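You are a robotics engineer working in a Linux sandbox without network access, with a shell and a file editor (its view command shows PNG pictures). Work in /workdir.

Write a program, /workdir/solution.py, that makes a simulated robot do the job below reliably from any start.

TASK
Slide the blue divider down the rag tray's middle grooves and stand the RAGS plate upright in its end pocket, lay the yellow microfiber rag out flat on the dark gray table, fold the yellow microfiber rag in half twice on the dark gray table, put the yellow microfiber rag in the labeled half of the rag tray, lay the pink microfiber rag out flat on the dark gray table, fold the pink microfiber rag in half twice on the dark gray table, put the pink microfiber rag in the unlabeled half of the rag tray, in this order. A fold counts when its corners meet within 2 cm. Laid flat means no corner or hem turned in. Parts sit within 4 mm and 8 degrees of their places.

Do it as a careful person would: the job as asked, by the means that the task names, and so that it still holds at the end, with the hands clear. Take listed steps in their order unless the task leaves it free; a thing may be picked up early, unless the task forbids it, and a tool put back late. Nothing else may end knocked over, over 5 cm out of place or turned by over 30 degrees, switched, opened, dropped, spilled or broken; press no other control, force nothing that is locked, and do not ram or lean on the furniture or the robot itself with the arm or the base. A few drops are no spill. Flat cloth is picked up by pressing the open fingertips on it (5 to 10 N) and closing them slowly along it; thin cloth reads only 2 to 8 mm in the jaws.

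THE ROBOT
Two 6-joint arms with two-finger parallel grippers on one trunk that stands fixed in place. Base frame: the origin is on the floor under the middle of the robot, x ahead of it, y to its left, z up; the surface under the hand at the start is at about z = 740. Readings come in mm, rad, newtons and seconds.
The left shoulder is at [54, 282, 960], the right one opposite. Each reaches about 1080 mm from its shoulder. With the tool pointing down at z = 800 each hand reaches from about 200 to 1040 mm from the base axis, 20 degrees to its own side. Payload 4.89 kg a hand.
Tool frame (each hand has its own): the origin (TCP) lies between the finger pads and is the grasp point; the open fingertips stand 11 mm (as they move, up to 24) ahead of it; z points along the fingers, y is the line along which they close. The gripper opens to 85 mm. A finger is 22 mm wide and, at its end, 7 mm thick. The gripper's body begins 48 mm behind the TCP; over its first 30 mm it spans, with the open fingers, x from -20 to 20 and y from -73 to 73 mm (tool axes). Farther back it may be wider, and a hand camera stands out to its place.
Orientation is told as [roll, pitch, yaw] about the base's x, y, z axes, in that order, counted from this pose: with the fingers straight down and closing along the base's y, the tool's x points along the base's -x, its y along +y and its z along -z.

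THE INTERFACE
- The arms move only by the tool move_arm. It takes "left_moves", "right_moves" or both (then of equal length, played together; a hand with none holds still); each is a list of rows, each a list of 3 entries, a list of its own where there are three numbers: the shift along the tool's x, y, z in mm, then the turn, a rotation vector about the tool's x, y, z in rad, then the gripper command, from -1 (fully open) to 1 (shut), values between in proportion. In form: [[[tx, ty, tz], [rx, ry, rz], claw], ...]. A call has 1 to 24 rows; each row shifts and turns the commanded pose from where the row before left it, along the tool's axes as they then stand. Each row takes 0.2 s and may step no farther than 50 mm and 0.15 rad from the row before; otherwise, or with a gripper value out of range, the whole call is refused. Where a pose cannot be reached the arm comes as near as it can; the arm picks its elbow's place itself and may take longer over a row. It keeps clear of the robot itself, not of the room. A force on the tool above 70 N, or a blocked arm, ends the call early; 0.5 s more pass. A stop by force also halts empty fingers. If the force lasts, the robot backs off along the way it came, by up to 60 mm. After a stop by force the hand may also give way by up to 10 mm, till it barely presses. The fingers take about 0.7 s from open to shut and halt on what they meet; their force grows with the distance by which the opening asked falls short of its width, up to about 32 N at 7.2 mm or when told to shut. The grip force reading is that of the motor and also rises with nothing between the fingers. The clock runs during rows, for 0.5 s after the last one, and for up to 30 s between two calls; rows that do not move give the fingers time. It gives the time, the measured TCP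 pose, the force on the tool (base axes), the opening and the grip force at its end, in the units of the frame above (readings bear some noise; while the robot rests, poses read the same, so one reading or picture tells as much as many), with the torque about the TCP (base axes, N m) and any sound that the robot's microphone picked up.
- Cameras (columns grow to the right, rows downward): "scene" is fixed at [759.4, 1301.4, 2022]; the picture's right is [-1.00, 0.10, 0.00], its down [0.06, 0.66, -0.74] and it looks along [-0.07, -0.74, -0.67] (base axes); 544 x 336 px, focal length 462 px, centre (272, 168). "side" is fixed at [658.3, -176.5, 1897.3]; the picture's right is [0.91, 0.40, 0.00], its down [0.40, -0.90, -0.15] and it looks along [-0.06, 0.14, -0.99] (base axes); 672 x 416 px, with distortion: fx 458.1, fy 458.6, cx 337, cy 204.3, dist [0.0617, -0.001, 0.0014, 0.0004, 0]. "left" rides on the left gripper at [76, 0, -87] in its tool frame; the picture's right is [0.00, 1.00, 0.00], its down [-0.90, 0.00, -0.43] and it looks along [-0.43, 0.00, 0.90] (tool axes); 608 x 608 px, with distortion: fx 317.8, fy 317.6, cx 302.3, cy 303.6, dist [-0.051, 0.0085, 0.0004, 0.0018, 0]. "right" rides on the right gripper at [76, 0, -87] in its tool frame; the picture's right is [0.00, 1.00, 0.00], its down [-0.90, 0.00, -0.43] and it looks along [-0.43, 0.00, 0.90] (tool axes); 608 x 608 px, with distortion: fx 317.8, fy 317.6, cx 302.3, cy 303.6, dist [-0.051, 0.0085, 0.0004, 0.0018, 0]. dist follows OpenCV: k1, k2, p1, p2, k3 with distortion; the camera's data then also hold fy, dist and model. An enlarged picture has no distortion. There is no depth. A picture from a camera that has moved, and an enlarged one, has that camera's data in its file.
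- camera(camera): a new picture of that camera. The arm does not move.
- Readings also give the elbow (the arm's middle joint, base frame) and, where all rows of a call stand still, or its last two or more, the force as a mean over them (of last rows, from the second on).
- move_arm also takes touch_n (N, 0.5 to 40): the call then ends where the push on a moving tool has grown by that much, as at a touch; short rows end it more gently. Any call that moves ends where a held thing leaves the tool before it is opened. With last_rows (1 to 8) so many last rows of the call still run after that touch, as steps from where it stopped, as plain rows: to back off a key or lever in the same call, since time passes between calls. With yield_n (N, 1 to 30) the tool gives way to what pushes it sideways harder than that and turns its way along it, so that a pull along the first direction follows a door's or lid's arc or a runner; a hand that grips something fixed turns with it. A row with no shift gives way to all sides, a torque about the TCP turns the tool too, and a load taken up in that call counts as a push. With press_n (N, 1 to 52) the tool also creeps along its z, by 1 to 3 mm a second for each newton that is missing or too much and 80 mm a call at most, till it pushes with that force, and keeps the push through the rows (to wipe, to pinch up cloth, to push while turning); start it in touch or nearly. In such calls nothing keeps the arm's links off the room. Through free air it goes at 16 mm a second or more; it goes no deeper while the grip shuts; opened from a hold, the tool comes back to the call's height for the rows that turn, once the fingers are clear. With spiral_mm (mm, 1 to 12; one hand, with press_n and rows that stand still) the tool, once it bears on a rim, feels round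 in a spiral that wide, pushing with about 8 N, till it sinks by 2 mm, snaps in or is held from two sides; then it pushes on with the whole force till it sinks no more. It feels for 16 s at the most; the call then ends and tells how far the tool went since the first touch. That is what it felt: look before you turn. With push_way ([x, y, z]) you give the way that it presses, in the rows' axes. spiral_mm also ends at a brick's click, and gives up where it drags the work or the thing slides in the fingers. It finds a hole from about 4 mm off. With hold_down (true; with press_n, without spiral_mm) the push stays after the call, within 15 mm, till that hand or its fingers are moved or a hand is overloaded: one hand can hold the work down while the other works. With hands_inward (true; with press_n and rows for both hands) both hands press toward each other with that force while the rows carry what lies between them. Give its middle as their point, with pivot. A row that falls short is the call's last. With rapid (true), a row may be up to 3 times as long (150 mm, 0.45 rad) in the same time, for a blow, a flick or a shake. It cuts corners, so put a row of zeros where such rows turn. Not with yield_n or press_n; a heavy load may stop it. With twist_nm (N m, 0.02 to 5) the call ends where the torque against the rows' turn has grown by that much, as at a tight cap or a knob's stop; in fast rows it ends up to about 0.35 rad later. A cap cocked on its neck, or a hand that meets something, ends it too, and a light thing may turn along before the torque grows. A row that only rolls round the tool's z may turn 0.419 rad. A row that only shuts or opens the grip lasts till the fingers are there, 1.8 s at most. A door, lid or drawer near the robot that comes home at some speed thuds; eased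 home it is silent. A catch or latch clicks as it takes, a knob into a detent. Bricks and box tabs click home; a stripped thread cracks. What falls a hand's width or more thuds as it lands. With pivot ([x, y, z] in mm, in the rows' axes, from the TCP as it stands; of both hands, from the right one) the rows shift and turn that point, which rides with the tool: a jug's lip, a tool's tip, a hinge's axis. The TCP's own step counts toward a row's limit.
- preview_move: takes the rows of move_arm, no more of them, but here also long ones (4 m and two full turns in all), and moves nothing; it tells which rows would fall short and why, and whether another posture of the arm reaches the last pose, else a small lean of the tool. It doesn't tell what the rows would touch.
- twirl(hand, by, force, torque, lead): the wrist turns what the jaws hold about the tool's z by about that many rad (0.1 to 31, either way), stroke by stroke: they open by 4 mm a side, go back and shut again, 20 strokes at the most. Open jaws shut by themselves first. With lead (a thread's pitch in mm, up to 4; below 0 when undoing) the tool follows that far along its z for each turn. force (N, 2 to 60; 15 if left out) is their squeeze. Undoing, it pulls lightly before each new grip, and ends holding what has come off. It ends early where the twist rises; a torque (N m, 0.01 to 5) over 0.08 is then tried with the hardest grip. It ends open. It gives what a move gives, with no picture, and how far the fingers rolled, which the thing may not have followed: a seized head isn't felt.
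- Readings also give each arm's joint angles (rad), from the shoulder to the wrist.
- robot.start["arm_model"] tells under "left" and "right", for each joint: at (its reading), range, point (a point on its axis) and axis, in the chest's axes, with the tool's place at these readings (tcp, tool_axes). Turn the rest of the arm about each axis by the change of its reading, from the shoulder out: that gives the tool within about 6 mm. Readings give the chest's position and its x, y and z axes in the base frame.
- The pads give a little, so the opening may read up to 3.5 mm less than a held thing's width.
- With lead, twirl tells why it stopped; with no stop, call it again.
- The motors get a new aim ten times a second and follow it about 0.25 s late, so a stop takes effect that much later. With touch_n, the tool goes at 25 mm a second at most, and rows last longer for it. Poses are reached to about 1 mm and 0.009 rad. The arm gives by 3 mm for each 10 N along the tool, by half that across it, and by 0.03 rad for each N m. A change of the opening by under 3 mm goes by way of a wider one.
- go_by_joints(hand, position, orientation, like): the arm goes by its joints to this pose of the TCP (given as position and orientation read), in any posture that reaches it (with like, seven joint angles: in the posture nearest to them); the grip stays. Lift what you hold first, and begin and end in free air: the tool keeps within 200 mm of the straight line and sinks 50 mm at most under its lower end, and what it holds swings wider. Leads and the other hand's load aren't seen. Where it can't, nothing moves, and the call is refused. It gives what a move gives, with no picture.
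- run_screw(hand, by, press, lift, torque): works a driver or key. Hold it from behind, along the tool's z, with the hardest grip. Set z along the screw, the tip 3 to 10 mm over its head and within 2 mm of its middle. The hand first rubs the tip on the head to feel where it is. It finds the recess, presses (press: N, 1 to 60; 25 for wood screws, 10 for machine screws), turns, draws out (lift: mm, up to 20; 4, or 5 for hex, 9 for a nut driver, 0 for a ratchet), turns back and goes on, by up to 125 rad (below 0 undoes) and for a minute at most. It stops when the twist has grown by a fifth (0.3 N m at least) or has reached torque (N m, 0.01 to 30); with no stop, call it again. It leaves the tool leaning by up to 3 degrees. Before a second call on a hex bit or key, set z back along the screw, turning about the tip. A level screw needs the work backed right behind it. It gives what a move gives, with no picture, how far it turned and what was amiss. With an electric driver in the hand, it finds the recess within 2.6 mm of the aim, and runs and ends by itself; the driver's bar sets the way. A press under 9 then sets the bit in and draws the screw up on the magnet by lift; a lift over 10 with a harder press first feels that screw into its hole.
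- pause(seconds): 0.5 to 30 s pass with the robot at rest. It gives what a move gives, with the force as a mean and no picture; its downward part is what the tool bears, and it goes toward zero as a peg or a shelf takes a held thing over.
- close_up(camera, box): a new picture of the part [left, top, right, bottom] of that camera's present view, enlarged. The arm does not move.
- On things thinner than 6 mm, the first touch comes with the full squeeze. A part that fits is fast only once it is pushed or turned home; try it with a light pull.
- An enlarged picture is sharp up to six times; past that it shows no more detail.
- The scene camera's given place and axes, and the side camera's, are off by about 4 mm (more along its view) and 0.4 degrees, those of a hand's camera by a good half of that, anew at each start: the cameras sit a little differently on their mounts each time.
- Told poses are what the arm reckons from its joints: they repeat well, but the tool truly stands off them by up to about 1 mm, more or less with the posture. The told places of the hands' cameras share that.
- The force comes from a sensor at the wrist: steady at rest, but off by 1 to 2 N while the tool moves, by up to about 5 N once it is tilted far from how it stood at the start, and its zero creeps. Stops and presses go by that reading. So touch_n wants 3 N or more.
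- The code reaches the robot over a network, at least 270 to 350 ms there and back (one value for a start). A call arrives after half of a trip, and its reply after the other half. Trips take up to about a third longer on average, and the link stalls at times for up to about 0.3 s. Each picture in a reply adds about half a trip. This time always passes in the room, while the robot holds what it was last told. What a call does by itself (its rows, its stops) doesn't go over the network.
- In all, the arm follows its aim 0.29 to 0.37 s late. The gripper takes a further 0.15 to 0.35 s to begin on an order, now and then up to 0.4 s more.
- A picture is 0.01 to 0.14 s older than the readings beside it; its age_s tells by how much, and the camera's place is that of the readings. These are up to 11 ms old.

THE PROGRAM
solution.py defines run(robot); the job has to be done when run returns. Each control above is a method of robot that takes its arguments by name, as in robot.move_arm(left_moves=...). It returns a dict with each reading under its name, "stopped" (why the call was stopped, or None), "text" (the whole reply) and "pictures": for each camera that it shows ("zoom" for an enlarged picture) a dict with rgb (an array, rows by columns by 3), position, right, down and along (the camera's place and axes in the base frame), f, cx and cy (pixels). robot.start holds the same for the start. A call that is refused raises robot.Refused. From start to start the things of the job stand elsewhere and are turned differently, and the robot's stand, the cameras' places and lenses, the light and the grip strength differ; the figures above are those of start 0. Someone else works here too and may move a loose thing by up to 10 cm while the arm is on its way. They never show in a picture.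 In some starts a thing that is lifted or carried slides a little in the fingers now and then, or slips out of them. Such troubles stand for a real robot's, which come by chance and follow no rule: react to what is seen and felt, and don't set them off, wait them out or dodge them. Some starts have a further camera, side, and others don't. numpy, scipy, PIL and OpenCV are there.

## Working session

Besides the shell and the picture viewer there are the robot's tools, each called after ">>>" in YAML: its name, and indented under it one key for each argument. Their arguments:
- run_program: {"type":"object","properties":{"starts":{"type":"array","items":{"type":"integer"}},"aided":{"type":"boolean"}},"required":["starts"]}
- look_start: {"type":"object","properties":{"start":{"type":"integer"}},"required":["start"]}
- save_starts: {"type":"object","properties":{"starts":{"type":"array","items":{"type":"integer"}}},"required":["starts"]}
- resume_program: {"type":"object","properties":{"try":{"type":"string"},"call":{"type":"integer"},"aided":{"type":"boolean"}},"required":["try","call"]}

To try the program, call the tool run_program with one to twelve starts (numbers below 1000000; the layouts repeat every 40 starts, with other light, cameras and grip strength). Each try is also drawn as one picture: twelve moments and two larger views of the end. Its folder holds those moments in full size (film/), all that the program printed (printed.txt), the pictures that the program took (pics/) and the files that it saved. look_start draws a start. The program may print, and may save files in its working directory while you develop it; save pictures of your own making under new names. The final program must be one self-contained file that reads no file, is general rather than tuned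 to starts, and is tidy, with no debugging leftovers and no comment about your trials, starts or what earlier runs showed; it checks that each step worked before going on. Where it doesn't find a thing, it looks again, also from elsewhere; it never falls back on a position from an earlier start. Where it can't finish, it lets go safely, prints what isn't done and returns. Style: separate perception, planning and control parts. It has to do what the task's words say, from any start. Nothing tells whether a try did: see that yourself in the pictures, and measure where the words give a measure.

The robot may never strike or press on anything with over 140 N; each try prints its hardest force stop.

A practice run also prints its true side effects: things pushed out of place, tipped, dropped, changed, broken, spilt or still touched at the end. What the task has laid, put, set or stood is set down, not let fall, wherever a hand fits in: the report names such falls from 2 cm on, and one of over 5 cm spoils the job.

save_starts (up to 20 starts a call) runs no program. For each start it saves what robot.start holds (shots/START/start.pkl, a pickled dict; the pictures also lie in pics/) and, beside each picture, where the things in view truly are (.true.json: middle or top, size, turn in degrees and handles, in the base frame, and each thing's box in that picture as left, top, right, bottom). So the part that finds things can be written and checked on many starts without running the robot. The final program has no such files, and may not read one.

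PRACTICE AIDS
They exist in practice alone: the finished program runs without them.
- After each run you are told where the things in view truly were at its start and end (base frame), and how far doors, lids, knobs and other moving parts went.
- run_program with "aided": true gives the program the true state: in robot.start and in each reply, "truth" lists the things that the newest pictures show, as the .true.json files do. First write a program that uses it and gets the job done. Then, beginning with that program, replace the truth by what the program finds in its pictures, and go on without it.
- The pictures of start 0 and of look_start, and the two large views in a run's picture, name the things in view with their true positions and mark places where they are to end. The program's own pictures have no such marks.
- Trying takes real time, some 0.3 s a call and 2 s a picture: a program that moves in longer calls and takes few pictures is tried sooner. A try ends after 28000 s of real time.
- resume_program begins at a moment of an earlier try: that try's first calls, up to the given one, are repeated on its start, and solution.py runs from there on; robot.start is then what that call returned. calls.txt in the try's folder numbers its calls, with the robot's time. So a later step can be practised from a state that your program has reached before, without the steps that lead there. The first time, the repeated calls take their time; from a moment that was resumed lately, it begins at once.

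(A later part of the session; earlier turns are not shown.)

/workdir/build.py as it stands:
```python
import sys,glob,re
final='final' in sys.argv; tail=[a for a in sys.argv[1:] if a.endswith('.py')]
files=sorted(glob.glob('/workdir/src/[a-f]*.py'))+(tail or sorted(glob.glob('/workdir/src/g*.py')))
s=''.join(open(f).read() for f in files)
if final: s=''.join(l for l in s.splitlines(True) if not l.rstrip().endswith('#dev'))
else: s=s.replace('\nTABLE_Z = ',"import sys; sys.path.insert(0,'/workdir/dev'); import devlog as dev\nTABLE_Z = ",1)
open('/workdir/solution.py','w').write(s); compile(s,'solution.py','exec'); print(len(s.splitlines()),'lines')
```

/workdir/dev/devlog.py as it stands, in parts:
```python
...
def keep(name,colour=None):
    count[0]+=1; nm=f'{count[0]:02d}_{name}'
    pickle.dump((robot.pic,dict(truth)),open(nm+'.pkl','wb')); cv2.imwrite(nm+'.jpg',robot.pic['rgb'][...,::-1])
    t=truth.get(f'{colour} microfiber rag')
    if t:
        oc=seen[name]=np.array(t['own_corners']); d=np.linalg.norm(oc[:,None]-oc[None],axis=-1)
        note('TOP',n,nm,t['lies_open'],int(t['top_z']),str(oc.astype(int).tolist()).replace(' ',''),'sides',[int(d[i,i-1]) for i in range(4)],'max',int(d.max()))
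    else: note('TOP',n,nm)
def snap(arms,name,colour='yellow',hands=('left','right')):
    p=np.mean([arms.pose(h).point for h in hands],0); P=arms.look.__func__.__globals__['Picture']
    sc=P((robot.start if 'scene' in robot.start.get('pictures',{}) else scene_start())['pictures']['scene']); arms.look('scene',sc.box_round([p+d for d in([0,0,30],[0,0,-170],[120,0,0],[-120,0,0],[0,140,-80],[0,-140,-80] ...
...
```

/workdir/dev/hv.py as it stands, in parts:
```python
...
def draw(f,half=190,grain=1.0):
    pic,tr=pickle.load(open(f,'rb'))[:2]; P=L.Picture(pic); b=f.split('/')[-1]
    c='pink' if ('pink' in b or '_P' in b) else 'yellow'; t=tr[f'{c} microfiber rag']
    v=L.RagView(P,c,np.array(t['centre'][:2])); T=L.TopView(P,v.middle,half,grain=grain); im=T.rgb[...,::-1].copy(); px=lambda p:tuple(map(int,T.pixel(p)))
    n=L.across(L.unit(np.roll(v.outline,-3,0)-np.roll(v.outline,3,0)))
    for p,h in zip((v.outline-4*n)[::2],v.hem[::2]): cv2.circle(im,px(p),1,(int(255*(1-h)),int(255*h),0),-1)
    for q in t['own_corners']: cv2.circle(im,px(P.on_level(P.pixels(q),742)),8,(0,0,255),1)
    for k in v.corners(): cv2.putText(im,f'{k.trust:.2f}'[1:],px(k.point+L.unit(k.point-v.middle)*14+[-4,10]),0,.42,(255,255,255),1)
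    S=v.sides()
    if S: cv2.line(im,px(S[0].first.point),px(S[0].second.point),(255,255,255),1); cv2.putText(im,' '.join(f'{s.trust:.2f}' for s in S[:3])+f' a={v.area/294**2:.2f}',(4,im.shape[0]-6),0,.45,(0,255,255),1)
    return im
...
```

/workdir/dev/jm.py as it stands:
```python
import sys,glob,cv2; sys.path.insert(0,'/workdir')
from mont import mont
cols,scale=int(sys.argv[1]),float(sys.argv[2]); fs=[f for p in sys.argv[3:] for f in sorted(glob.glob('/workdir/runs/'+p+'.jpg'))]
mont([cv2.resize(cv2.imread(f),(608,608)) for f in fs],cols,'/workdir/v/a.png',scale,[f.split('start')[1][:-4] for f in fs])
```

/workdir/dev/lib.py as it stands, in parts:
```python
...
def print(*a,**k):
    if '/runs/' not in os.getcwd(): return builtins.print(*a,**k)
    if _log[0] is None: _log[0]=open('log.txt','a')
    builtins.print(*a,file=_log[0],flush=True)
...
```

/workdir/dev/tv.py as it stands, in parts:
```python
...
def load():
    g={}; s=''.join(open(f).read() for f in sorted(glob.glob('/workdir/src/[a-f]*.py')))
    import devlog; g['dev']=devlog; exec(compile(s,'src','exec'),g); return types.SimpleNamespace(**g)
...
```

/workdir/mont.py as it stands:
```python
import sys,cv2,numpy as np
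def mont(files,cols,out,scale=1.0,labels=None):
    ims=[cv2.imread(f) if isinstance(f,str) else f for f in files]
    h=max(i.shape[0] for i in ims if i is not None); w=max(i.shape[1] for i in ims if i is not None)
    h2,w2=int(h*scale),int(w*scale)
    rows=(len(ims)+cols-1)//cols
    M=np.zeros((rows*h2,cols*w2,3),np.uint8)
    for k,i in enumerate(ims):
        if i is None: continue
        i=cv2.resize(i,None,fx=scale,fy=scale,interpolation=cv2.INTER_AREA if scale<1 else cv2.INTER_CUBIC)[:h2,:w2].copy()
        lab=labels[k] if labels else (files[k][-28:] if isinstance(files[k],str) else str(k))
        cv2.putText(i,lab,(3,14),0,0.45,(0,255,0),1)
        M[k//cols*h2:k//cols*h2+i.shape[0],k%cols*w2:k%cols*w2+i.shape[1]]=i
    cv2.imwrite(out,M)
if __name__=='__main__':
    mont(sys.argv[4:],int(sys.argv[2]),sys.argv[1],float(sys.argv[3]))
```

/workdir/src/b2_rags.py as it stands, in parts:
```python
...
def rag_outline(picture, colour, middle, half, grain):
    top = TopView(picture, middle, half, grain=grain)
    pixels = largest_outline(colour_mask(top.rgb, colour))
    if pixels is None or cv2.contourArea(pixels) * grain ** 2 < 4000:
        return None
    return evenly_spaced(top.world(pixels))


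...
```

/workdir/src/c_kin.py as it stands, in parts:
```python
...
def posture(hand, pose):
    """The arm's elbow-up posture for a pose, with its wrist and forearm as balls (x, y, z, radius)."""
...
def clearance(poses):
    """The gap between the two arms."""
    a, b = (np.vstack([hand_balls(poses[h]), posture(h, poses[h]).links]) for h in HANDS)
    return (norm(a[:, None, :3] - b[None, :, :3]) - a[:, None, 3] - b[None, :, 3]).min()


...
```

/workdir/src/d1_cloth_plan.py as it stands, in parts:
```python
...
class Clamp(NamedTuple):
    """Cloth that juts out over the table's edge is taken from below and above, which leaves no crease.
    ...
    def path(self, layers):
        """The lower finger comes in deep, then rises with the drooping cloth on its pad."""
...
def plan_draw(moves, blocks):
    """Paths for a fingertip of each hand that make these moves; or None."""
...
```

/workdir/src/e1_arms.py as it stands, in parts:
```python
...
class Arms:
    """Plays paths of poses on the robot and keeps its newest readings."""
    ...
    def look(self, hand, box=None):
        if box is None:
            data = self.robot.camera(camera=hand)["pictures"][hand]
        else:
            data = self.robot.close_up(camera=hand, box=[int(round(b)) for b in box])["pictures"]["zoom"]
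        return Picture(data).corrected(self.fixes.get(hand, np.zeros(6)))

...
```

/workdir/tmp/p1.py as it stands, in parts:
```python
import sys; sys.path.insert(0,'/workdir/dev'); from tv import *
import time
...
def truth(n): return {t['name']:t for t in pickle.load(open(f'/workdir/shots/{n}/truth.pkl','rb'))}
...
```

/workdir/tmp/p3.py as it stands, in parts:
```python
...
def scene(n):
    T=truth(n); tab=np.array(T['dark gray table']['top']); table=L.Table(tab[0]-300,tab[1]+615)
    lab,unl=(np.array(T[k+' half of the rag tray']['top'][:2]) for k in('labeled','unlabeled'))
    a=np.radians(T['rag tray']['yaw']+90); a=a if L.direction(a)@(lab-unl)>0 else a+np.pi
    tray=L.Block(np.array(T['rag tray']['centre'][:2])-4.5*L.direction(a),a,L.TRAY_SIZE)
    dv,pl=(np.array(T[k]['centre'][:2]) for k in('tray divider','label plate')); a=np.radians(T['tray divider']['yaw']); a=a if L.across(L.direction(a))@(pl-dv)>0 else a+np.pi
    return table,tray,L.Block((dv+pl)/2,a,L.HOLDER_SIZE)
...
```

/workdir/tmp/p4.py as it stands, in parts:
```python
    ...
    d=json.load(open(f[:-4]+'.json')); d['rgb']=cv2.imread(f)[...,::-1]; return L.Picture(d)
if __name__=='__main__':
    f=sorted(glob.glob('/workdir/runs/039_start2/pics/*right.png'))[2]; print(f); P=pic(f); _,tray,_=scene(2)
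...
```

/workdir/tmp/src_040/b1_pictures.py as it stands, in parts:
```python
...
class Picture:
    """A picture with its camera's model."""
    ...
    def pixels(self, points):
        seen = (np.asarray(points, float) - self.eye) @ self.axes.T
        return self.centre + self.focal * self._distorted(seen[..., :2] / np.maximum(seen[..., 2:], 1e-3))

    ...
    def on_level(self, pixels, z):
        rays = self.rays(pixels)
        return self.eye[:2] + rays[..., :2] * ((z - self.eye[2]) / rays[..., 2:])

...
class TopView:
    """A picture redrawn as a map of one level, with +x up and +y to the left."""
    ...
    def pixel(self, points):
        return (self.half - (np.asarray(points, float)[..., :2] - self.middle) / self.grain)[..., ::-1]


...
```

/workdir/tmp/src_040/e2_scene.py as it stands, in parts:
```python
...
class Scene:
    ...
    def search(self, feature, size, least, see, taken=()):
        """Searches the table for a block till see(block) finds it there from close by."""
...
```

View /workdir/v/a.png

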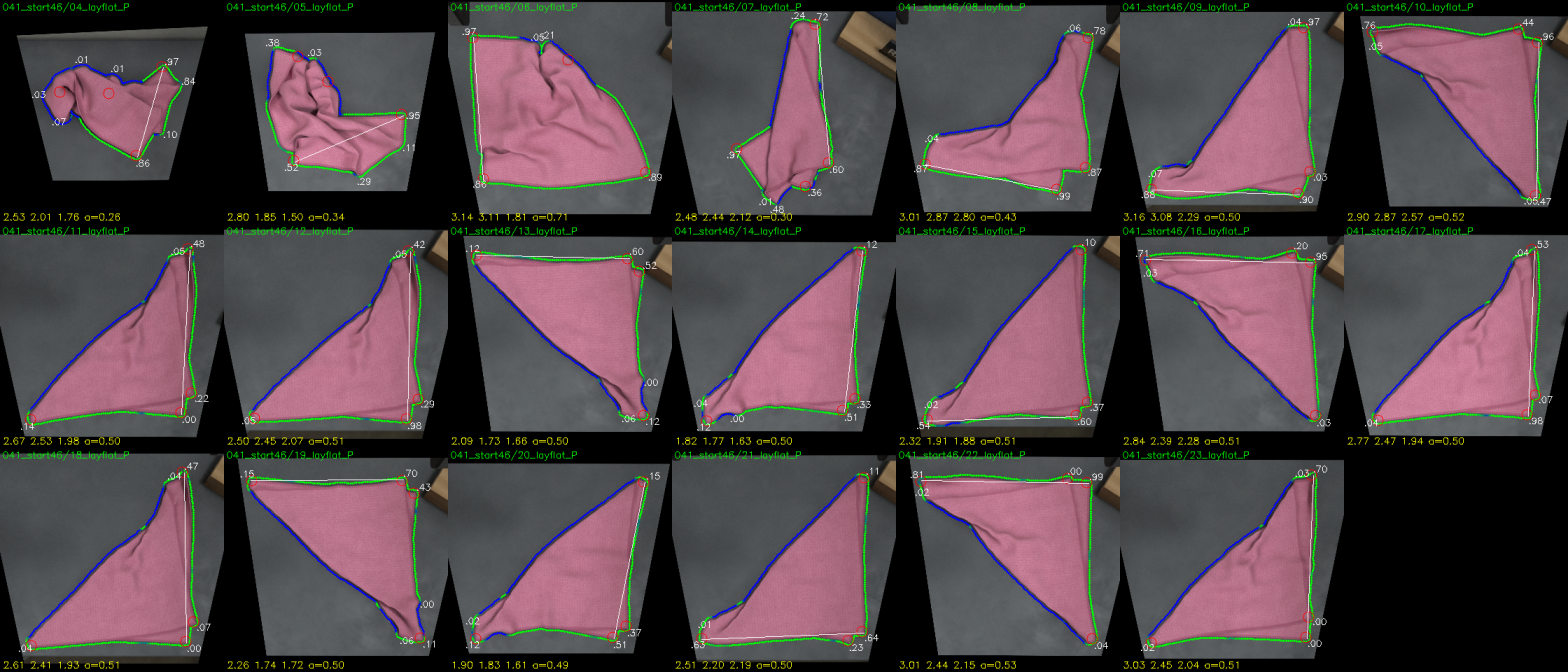

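```bash
cd /workdir; for n in 1 9 45 18 98; do ls runs/041_start$n/*.jpg | tail -12 | xargs -n1 basename | paste -sd' '; done; cat > dev/fv.py <<'E'
import sys,glob; sys.path.insert(0,'/workdir/dev'); from tv import *
def pick(d):
    fs=sorted(glob.glob(f'/workdir/runs/{d}/*.pkl')); out=[]
    for i,f in enumerate(fs):
        if '_fold_' in f: out+=[fs[i-1],f]
    return out+[f for f in fs if '_tray_' in f]
def one(f,half):
    pic,tr=pickle.load(open(f,'rb'))[:2]; c='pink' if '_P' in f[-7:] else 'yellow'; t=tr[f'{c} microfiber rag']; oc=np.array(t['own_corners'])
    P=L.Picture(pic); o=L.rag_outline(P,c,np.array(t['centre'][:2]),260,2.); m=(o.min(0)+o.max(0))/2; h=np.ptp(o,axis=0).max()/2+14
    T=L.TopView(P,m,h,grain=h/half); im=T.rgb[...,::-1].copy()
    for q in oc:
        p=T.pixel(P.on_level(P.pixels(q),742)).astype(int); cv2.circle(im,tuple(map(int,p)),2,(255,0,0),-1); cv2.putText(im,f'{int(q[2]-740)}',tuple(map(int,p+[4,-4])),0,.35,(255,255,255),1)
    return cv2.resize(im,(2*half,2*half))
if __name__=='__main__':
    half=int(sys.argv[1]); fs=[]; ims=[]
    for d in sys.argv[2:]:
        p=pick(d); p=p[:5]; fs+=p+['']*(5-len(p)); ims+=[one(f,half) for f in p]+[np.zeros((2*half,2*half,3),np.uint8)]*(5-len(p))
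    mont(ims,5,'/workdir/v/a.png',1,[f.split('start')[-1][:-4] for f in fs])
E
python3 dev/fv.py 160 041_start{1,9,45,18,98}
```

```text
03_layflat_Y.jpg 04_layflat_Y.jpg 05_layflat_Y.jpg 06_layflat_Y.jpg 07_toedge_Y.jpg 08_fold_Y.jpg 09_toedge_Y.jpg 10_toedge_Y.jpg 11_fold_Y.jpg 12_toedge_Y.jpg 13_toedge_Y.jpg 14_tray_Y.jpg
07_layflat_Y.jpg 08_layflat_Y.jpg 09_layflat_Y.jpg 10_toedge_Y.jpg 11_toedge_Y.jpg 12_fold_Y.jpg 13_toedge_Y.jpg 14_toedge_Y.jpg 15_fold_Y.jpg 16_toedge_Y.jpg 17_toedge_Y.jpg 18_tray_Y.jpg
07_layflat_P.jpg 08_layflat_P.jpg 09_toedge_P.jpg 10_toedge_P.jpg 11_toedge_P.jpg 12_fold_P.jpg 13_toedge_P.jpg 14_toedge_P.jpg 15_fold_P.jpg 16_toedge_P.jpg 17_toedge_P.jpg 18_tray_P.jpg
11_layflat_Y.jpg 12_layflat_Y.jpg 13_toedge_Y.jpg 14_toedge_Y.jpg 15_toedge_Y.jpg 16_fold_Y.jpg 17_toedge_Y.jpg 18_toedge_Y.jpg 19_fold_Y.jpg 20_toedge_Y.jpg 21_toedge_Y.jpg 22_tray_Y.jpg
08_layflat_Y.jpg 09_layflat_Y.jpg 10_toedge_Y.jpg 11_toedge_Y.jpg 12_toedge_Y.jpg 13_fold_Y.jpg 14_toedge_Y.jpg 15_toedge_Y.jpg 16_fold_Y.jpg 17_toedge_Y.jpg 18_toedge_Y.jpg 19_tray_Y.jpg
```

View /workdir/v/a.png

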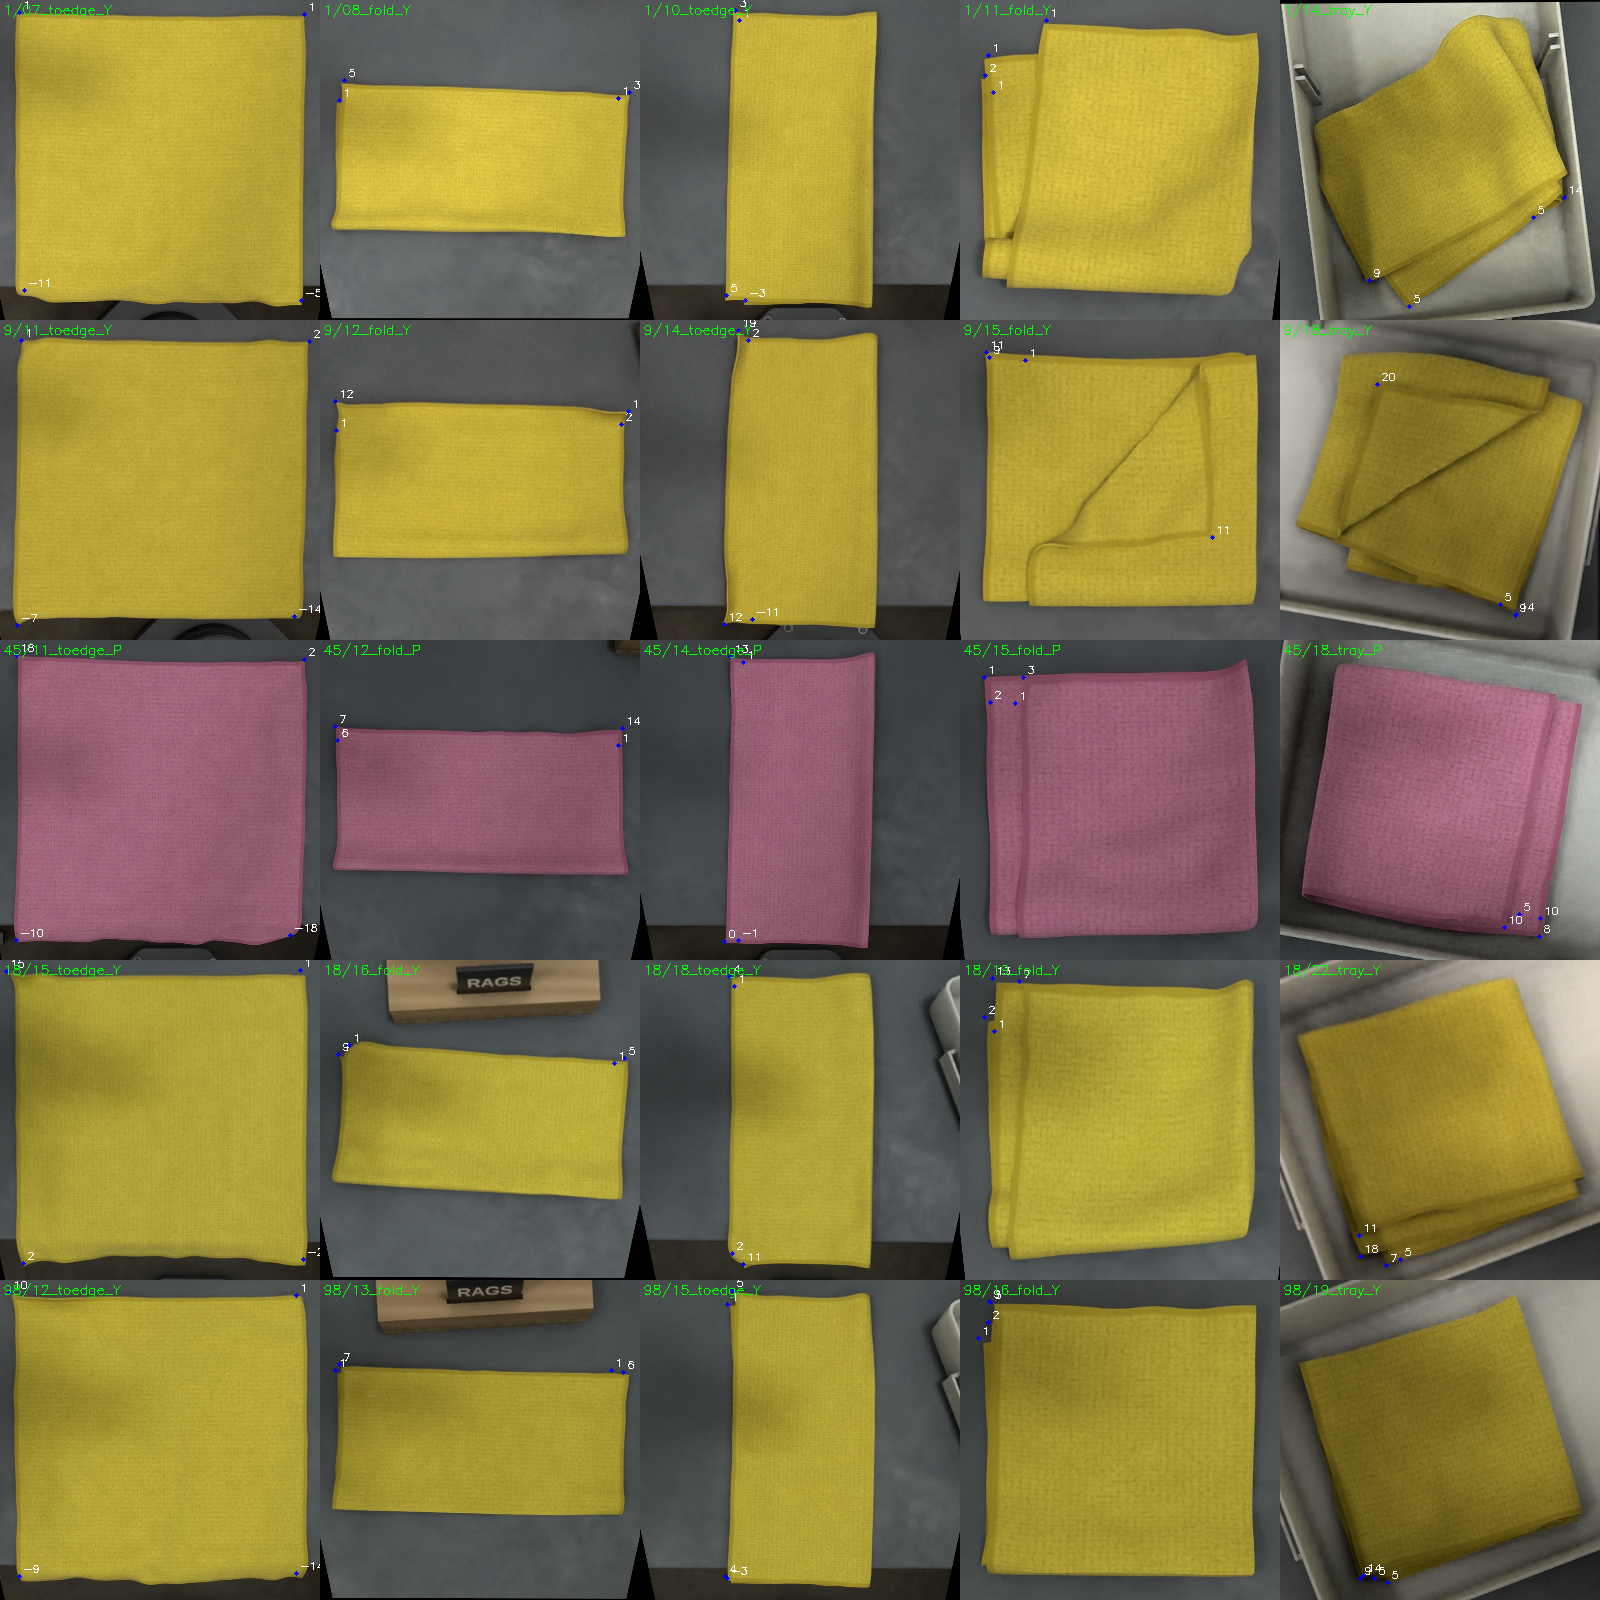

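```bash
cd /workdir; cat > tmp/q3.py <<'E'
import glob,re,pickle,numpy as np
for d in sorted(glob.glob('/workdir/runs/04[01]*')):
    n=int(d.split('start')[1]); T={t['name']:t for t in pickle.load(open(f'/workdir/shots/{n%40}/truth.pkl','rb'))}; front=T['dark gray table']['top'][0]-300
    Ls=open(d+'/log.txt').read().split('\n'); sp=[]
    for l in Ls:
        m=re.search(r'spread:\d+ n=\d+ l (\[.*?\]).* r (\[.*?\])',l)
        if m: sp.append([eval(m[1]),eval(m[2])])
        if l.startswith('TOP') and sp:
            m=re.search(r' ([\d.]+) \d+ (\[\[.*\]\])',l); oc=np.array(eval(m[2]))
            if float(m[1])>.93 and len(sp)>1:
                h=np.array(sp[-2]); near=oc[np.argsort(oc[:,0])[:2]]; near=near[np.argsort(-near[:,1])]; far=oc[np.argsort(oc[:,0])[2:]]; far=far[np.argsort(-far[:,1])]
                print(d[-12:],m[1],'near x',near[:,0]-front,'y',near[:,1]-h[:,1],'z',near[:,2]-740,'far x',far[:,0]-front,'y',far[:,1]-h[:,1],'hand',h[:,0]-front)
            sp=[]
E
python3 tmp/q3.py
```

```text
s/040_start1 1.0 near x [28. 29.] y [ 15 -35] z [1 1] far x [322. 326.] y [ 26 -27] hand [298. 299.]
/040_start10 0.99 near x [34. 36.] y [ 17 -35] z [1 1] far x [322. 321.] y [ 33 -20] hand [300. 300.]
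040_start139 0.98 near x [55. 26.] y [74 13] z [1 1] far x [338. 320.] y [ 38 -17] hand [300. 299.]
/040_start17 0.99 near x [27. 34.] y [ 22 -22] z [1 1] far x [320. 328.] y [ 29 -18] hand [299. 300.]
/040_start45 0.98 near x [26. 31.] y [52 -1] z [1 1] far x [299. 323.] y [26 -4] hand [298. 297.]
/040_start48 0.98 near x [27. 26.] y [ 33 -22] z [3 1] far x [321. 322.] y [ 27 -31] hand [298. 285.]
s/040_start7 0.98 near x [50. 29.] y [35 -2] z [1 8] far x [331. 322.] y [ 22 -22] hand [298. 296.]
/040_start83 1.0 near x [26. 30.] y [ 31 -22] z [1 1] far x [322. 324.] y [ 28 -26] hand [299. 289.]
/040_start91 1.0 near x [30. 28.] y [  4 -32] z [1 1] far x [324. 325.] y [  8 -26] hand [299. 300.]
/040_start98 0.99 near x [39. 31.] y [ 38 -10] z [1 4] far x [325. 327.] y [ 30 -11] hand [299. 288.]
s/041_start1 0.99 near x [28. 27.] y [ 21 -28] z [1 1] far x [321. 323.] y [ 25 -25] hand [299. 298.]
041_start124 0.98 near x [41. 41.] y [ 15 -31] z [1 1] far x [329. 328.] y [ 20 -14] hand [299. 300.]
041_start139 0.99 near x [52. 30.] y [63  8] z [1 1] far x [344. 326.] y [ 36 -19] hand [300. 300.]
/041_start17 1.0 near x [32. 30.] y [ 28 -29] z [1 3] far x [326. 324.] y [ 27 -28] hand [301. 298.]
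/041_start18 0.99 near x [54. 30.] y [ 22 -18] z [16  7] far x [327. 325.] y [ 21 -26] hand [299. 284.]
s/041_start2 0.98 near x [32. 28.] y [ 17 -20] z [18  1] far x [320. 325.] y [ 28 -18] hand [298. 300.]
/041_start45 0.99 near x [28. 42.] y [39 -6] z [1 1] far x [304. 339.] y [30  7] hand [299. 298.]
s/041_start9 1.0 near x [53. 32.] y [53 -3] z [9 1] far x [344. 325.] y [ 18 -27] hand [298. 299.]
```

```bash
cd /workdir; sed -n '62,68p' runs/041_start48/calls.txt | cut -c1-150; cat > tmp/t.py <<'E'
def run(robot):
    A=Arms(dev.Spy(robot)); A.look('left'); dev.keep('pre','pink'); dev.snap(A,'scene','pink')
E
python3 build.py tmp/t.py
```

```text
62 135.9 s move_arm
63 140.7 s move_arm
64 142.1 s move_arm
65 144.8 s move_arm
66 149.6 s move_arm
67 153.0 s move_arm
68 155.6 s move_arm
1694 lines
```

>>> resume_program:
  try: "041_start48"
  call: 65
  aided: true

```text
start 48: the program ran to its end; ended at 146 s after 2 calls; force stops 0; side effects: pink rag is still touched; picture: runs/042_start48/film.png
truly, at the start (base frame, mm): rag tray middle [769.0, -401.0, 765.0], turned -98.0 degrees; tray divider middle [829.0, -33.0, 775.0], turned -110.0 degrees; label plate middle [787.0, -18.0, 775.0], turned -110.0 degrees; yellow microfiber rag middle [686.0, 245.0, 761.0], its own corners [[711.0, 330.0, 741.0], [652.0, 240.0, 747.0], [613.0, 119.0, 741.0], [762.0, 282.0, 742.0]], 30% lying open; dark gray table top [800.0, -55.0, 740.0], turned -90.0 degrees; labeled half of the rag tray top [679.0, -389.0, 743.0], turned -98.0 degrees; pink microfiber rag middle [926.0, 251.0, 761.0], its own corners [[928.0, 360.0, 741.0], [925.0, 275.0, 741.0], [1038.0, 178.0, 741.0], [832.0, 189.0, 743.0]], 28% lying open; unlabeled half of the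 rag tray top [869.0, -415.0, 743.0], turned -98.0 degrees; divider holder middle [808.0, -25.0, 754.0], turned -110.0 degrees
truly, at the end (base frame, mm): rag tray middle [769.0, -401.0, 765.0], turned -98.0 degrees; tray divider middle [829.0, -33.0, 775.0], turned -110.0 degrees; label plate middle [787.0, -18.0, 775.0], turned -110.0 degrees; yellow microfiber rag middle [639.0, 785.0, 764.0], its own corners [[672.0, 859.0, 741.0], [650.0, 763.0, 741.0], [623.0, 732.0, 741.0], [710.0, 790.0, 741.0]], 19% lying open; dark gray table top [800.0, -55.0, 740.0], turned -90.0 degrees; labeled half of the rag tray top [679.0, -389.0, 743.0], turned -98.0 degrees; pink microfiber rag middle [593.0, 293.0, 746.0], its own corners [[742.0, 402.0, 741.0], [659.0, 277.0, 741.0], [486.0, 133.0, 766.0], [488.0, 407.0, 696.0]], 59% lying open; unlabeled half of the rag tray top [869.0, -415.0, 743.0], turned -98.0 degrees; divider holder middle [808.0, -25.0, 754.0], turned -110.0 degrees
```

```bash
cd /workdir; d=$(ls -d runs/042*); cat $d/log.txt; python3 dev/jm.py 2 1 '042*/0*'
```

```text
TOP 48 01_pre 0.59 776 [[742,402,741],[659,277,741],[486,133,766],[488,407,696]] sides [258, 150, 226, 282] max 372
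TOP 48 02_scene 0.59 776 [[742,402,741],[659,277,741],[486,133,766],[488,407,696]] sides [258, 150, 226, 282] max 372
```

View /workdir/v/a.png

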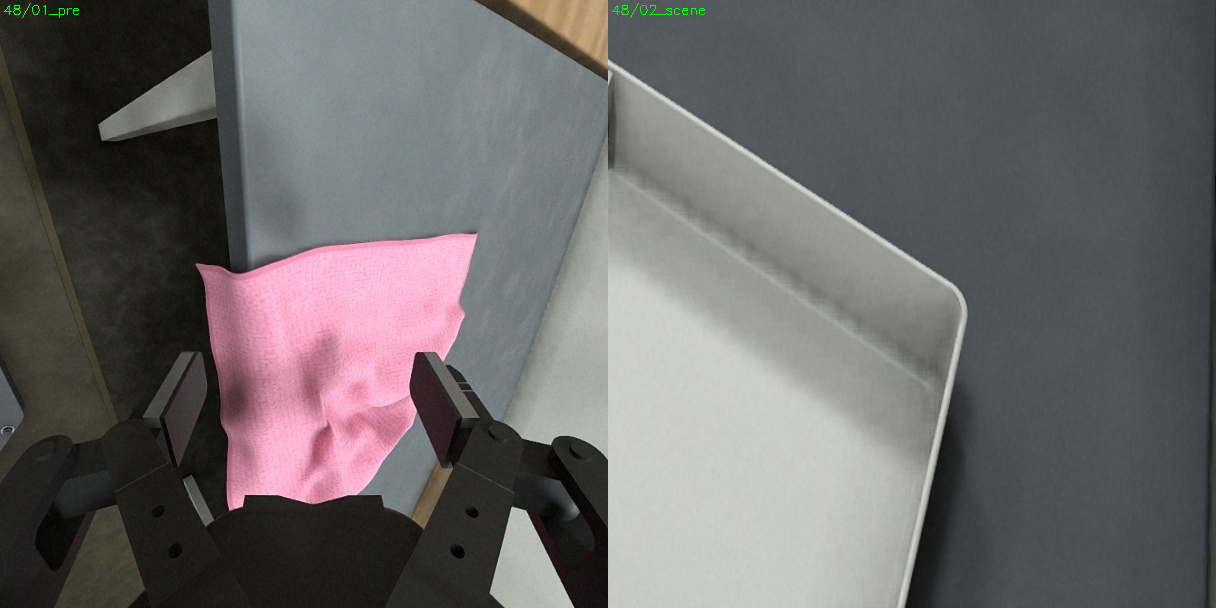

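```bash
cd /workdir; tail -5 runs/041_start124/log.txt | cut -c1-200; grep -h "would meet" runs/0[34]*/log.txt | cut -c1-230 | head; cat > tmp/q4.py <<'E'
from p3 import *
table,tray,holder=scene(11); blocks=[tray,holder,table.wall]
np.set_printoptions(precision=2)
moves={'left':(np.array([469,447.]),np.array([366,450.]),0.),'right':(np.array([471,214.]),np.array([366,211.]),0.)}
d=L.plan_draw(moves,blocks); print(d['left'][-1],d['right'][-1])
c=L.Clamp(np.array([354.7,213]),25,np.pi/2,0,.7,-.2); p=c.path(1)
for q in p[:3]: print(L.clearance({'left':d['left'][-1],'right':q}))
print(L.posture('left',d['left'][-1]).links.round(), L.posture('right',p[0]).links.round())
E
cd tmp; python3 q4.py
```

```text
[198.7 #95] spread:1589 n=10 l [791, 347, 831] F[-0.3, 0.0, -0.4] w26.0 r [791, 74, 831] F[-0.4, -0.2, -0.1] w26.0
[201.9 #96] view:1463 n=10 l [616, 211, 1046] F[-0.1, 0.6, -0.7] w84.9 r [481, -431, 998] F[0.3, 0.1, -0.5] w85.1
TOP 124 10_layflat_P 0.98 756 [[779,354,741],[491,349,741],[491,55,741],[778,72,741]] sides [282, 288, 294, 287] max 415
flat? [295.8 288.5 286.6 291.8] [ 3.6 12.4  2.6  2.3] 0.971 0.92
TROUBLE the rag's corner is out of reach
[188.2 #31] fold:1002 n=17 r [456, 43, 839] F[0.2, -0.8, 0.7] w2.5 right hand out of reach, approached as far as the arm can: row 6 (row 6: the arm would meet the other arm; short by 9.0 mm and 0.035 rad)
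TROUBLE right hand out of reach, approached as far as the arm can: row 6 (row 6: the arm would meet the other arm; short by 9.0 mm and 0.035 rad)
[24.8 #12] rub:899 n=2 l [620, 40, 772] F[0.8, -0.1, -0.2] w82.3 left hand out of reach, approached as far as the arm can: row 2 (row 2: the arm would meet the other arm; short by 26.0 mm and 0.0 rad) stopped in row 2 (left hand):
[27.2 #13] rub:899 n=2 l [619, 40, 794] F[-0.1, 0.2, -0.1] w82.3 left hand out of reach, approached as far as the arm can: row 2 (row 2: the arm would meet the other arm; short by 25.0 mm and 0.0 rad)
[41.2 #18] rub:898 n=24 press_n l [623, 89, 754] F[1.2, 1.6, 5.2] w83.9 left hand out of reach, approached as far as the arm can: row 14 (row 14: the arm would meet the robot's body; short by 15.0 mm and 0.0 rad)
[42.4 #19] rub:899 n=2 l [623, 89, 755] F[0.2, 0.0, 1.2] w83.5 left hand out of reach, approached as far as the arm can: row 1 (row 1: the arm would meet the other arm; short by 31.0 mm and 0.0 rad)
[320.4 #158] clamp:1529 n=11 l [479, 430, 999] F[-0.1, 0.5, 0.4] w84.3 r [393, 271, 819] F[-0.1, -0.2, 0.0] w85.0 right hand out of reach, approached as far as the arm can: row 11 (row 11: the arm would meet the other arm; short b
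TROUBLE right hand out of reach, approached as far as the arm can: row 11 (row 11: the arm would meet the other arm; short by 15.0 mm and 0.0 rad)
[286.2 #150] clamp:1529 n=12 l [480, 418, 1005] F[0.3, -0.4, 0.9] w84.5 r [357, 253, 844] F[1.1, -1.8, 0.6] w85.1 left hand out of reach, approached as far as the arm can: row 11 (row 11: the arm would meet the other arm; short by
TROUBLE left hand out of reach, approached as far as the arm can: row 11 (row 11: the arm would meet the other arm; short by 11.0 mm and 0.0 rad)right hand out of reach, approached as far as the arm can: row 11 (row 11: the arm wo
Pose(point=array([366.  , 450.  , 770.24]), yaw=0.0, lean=array([0., 0.]), opening=0.0, rows=1) Pose(point=array([366.  , 211.  , 770.24]), yaw=0.0, lean=array([-0., -0.]), opening=0.0, rows=1)
86.34442146404649
103.99005192323511
90.97359384891325
[[ 366.  450. 1012.   62.]
 [ 281.  398. 1012.   62.]
 [ 247.  452. 1012.   62.]
 [ 214.  506. 1012.   62.]
 [ 186.  491. 1105.   62.]
 [ 157.  475. 1197.   62.]
 [ 129.  460. 1290.   62.]
 [ 101.  445. 1382.   62.]] [[ 183.  213.  991.   62.]
 [ 146.  126.  960.   62.]
 [ 204.  101.  960.   62.]
 [ 262.   76.  960.   62.]
 [ 240.   19. 1037.   62.]
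 [ 218.  -37. 1114.   62.]
 [ 196.  -94. 1191.   62.]
 [ 174. -150. 1268.   62.]]
```

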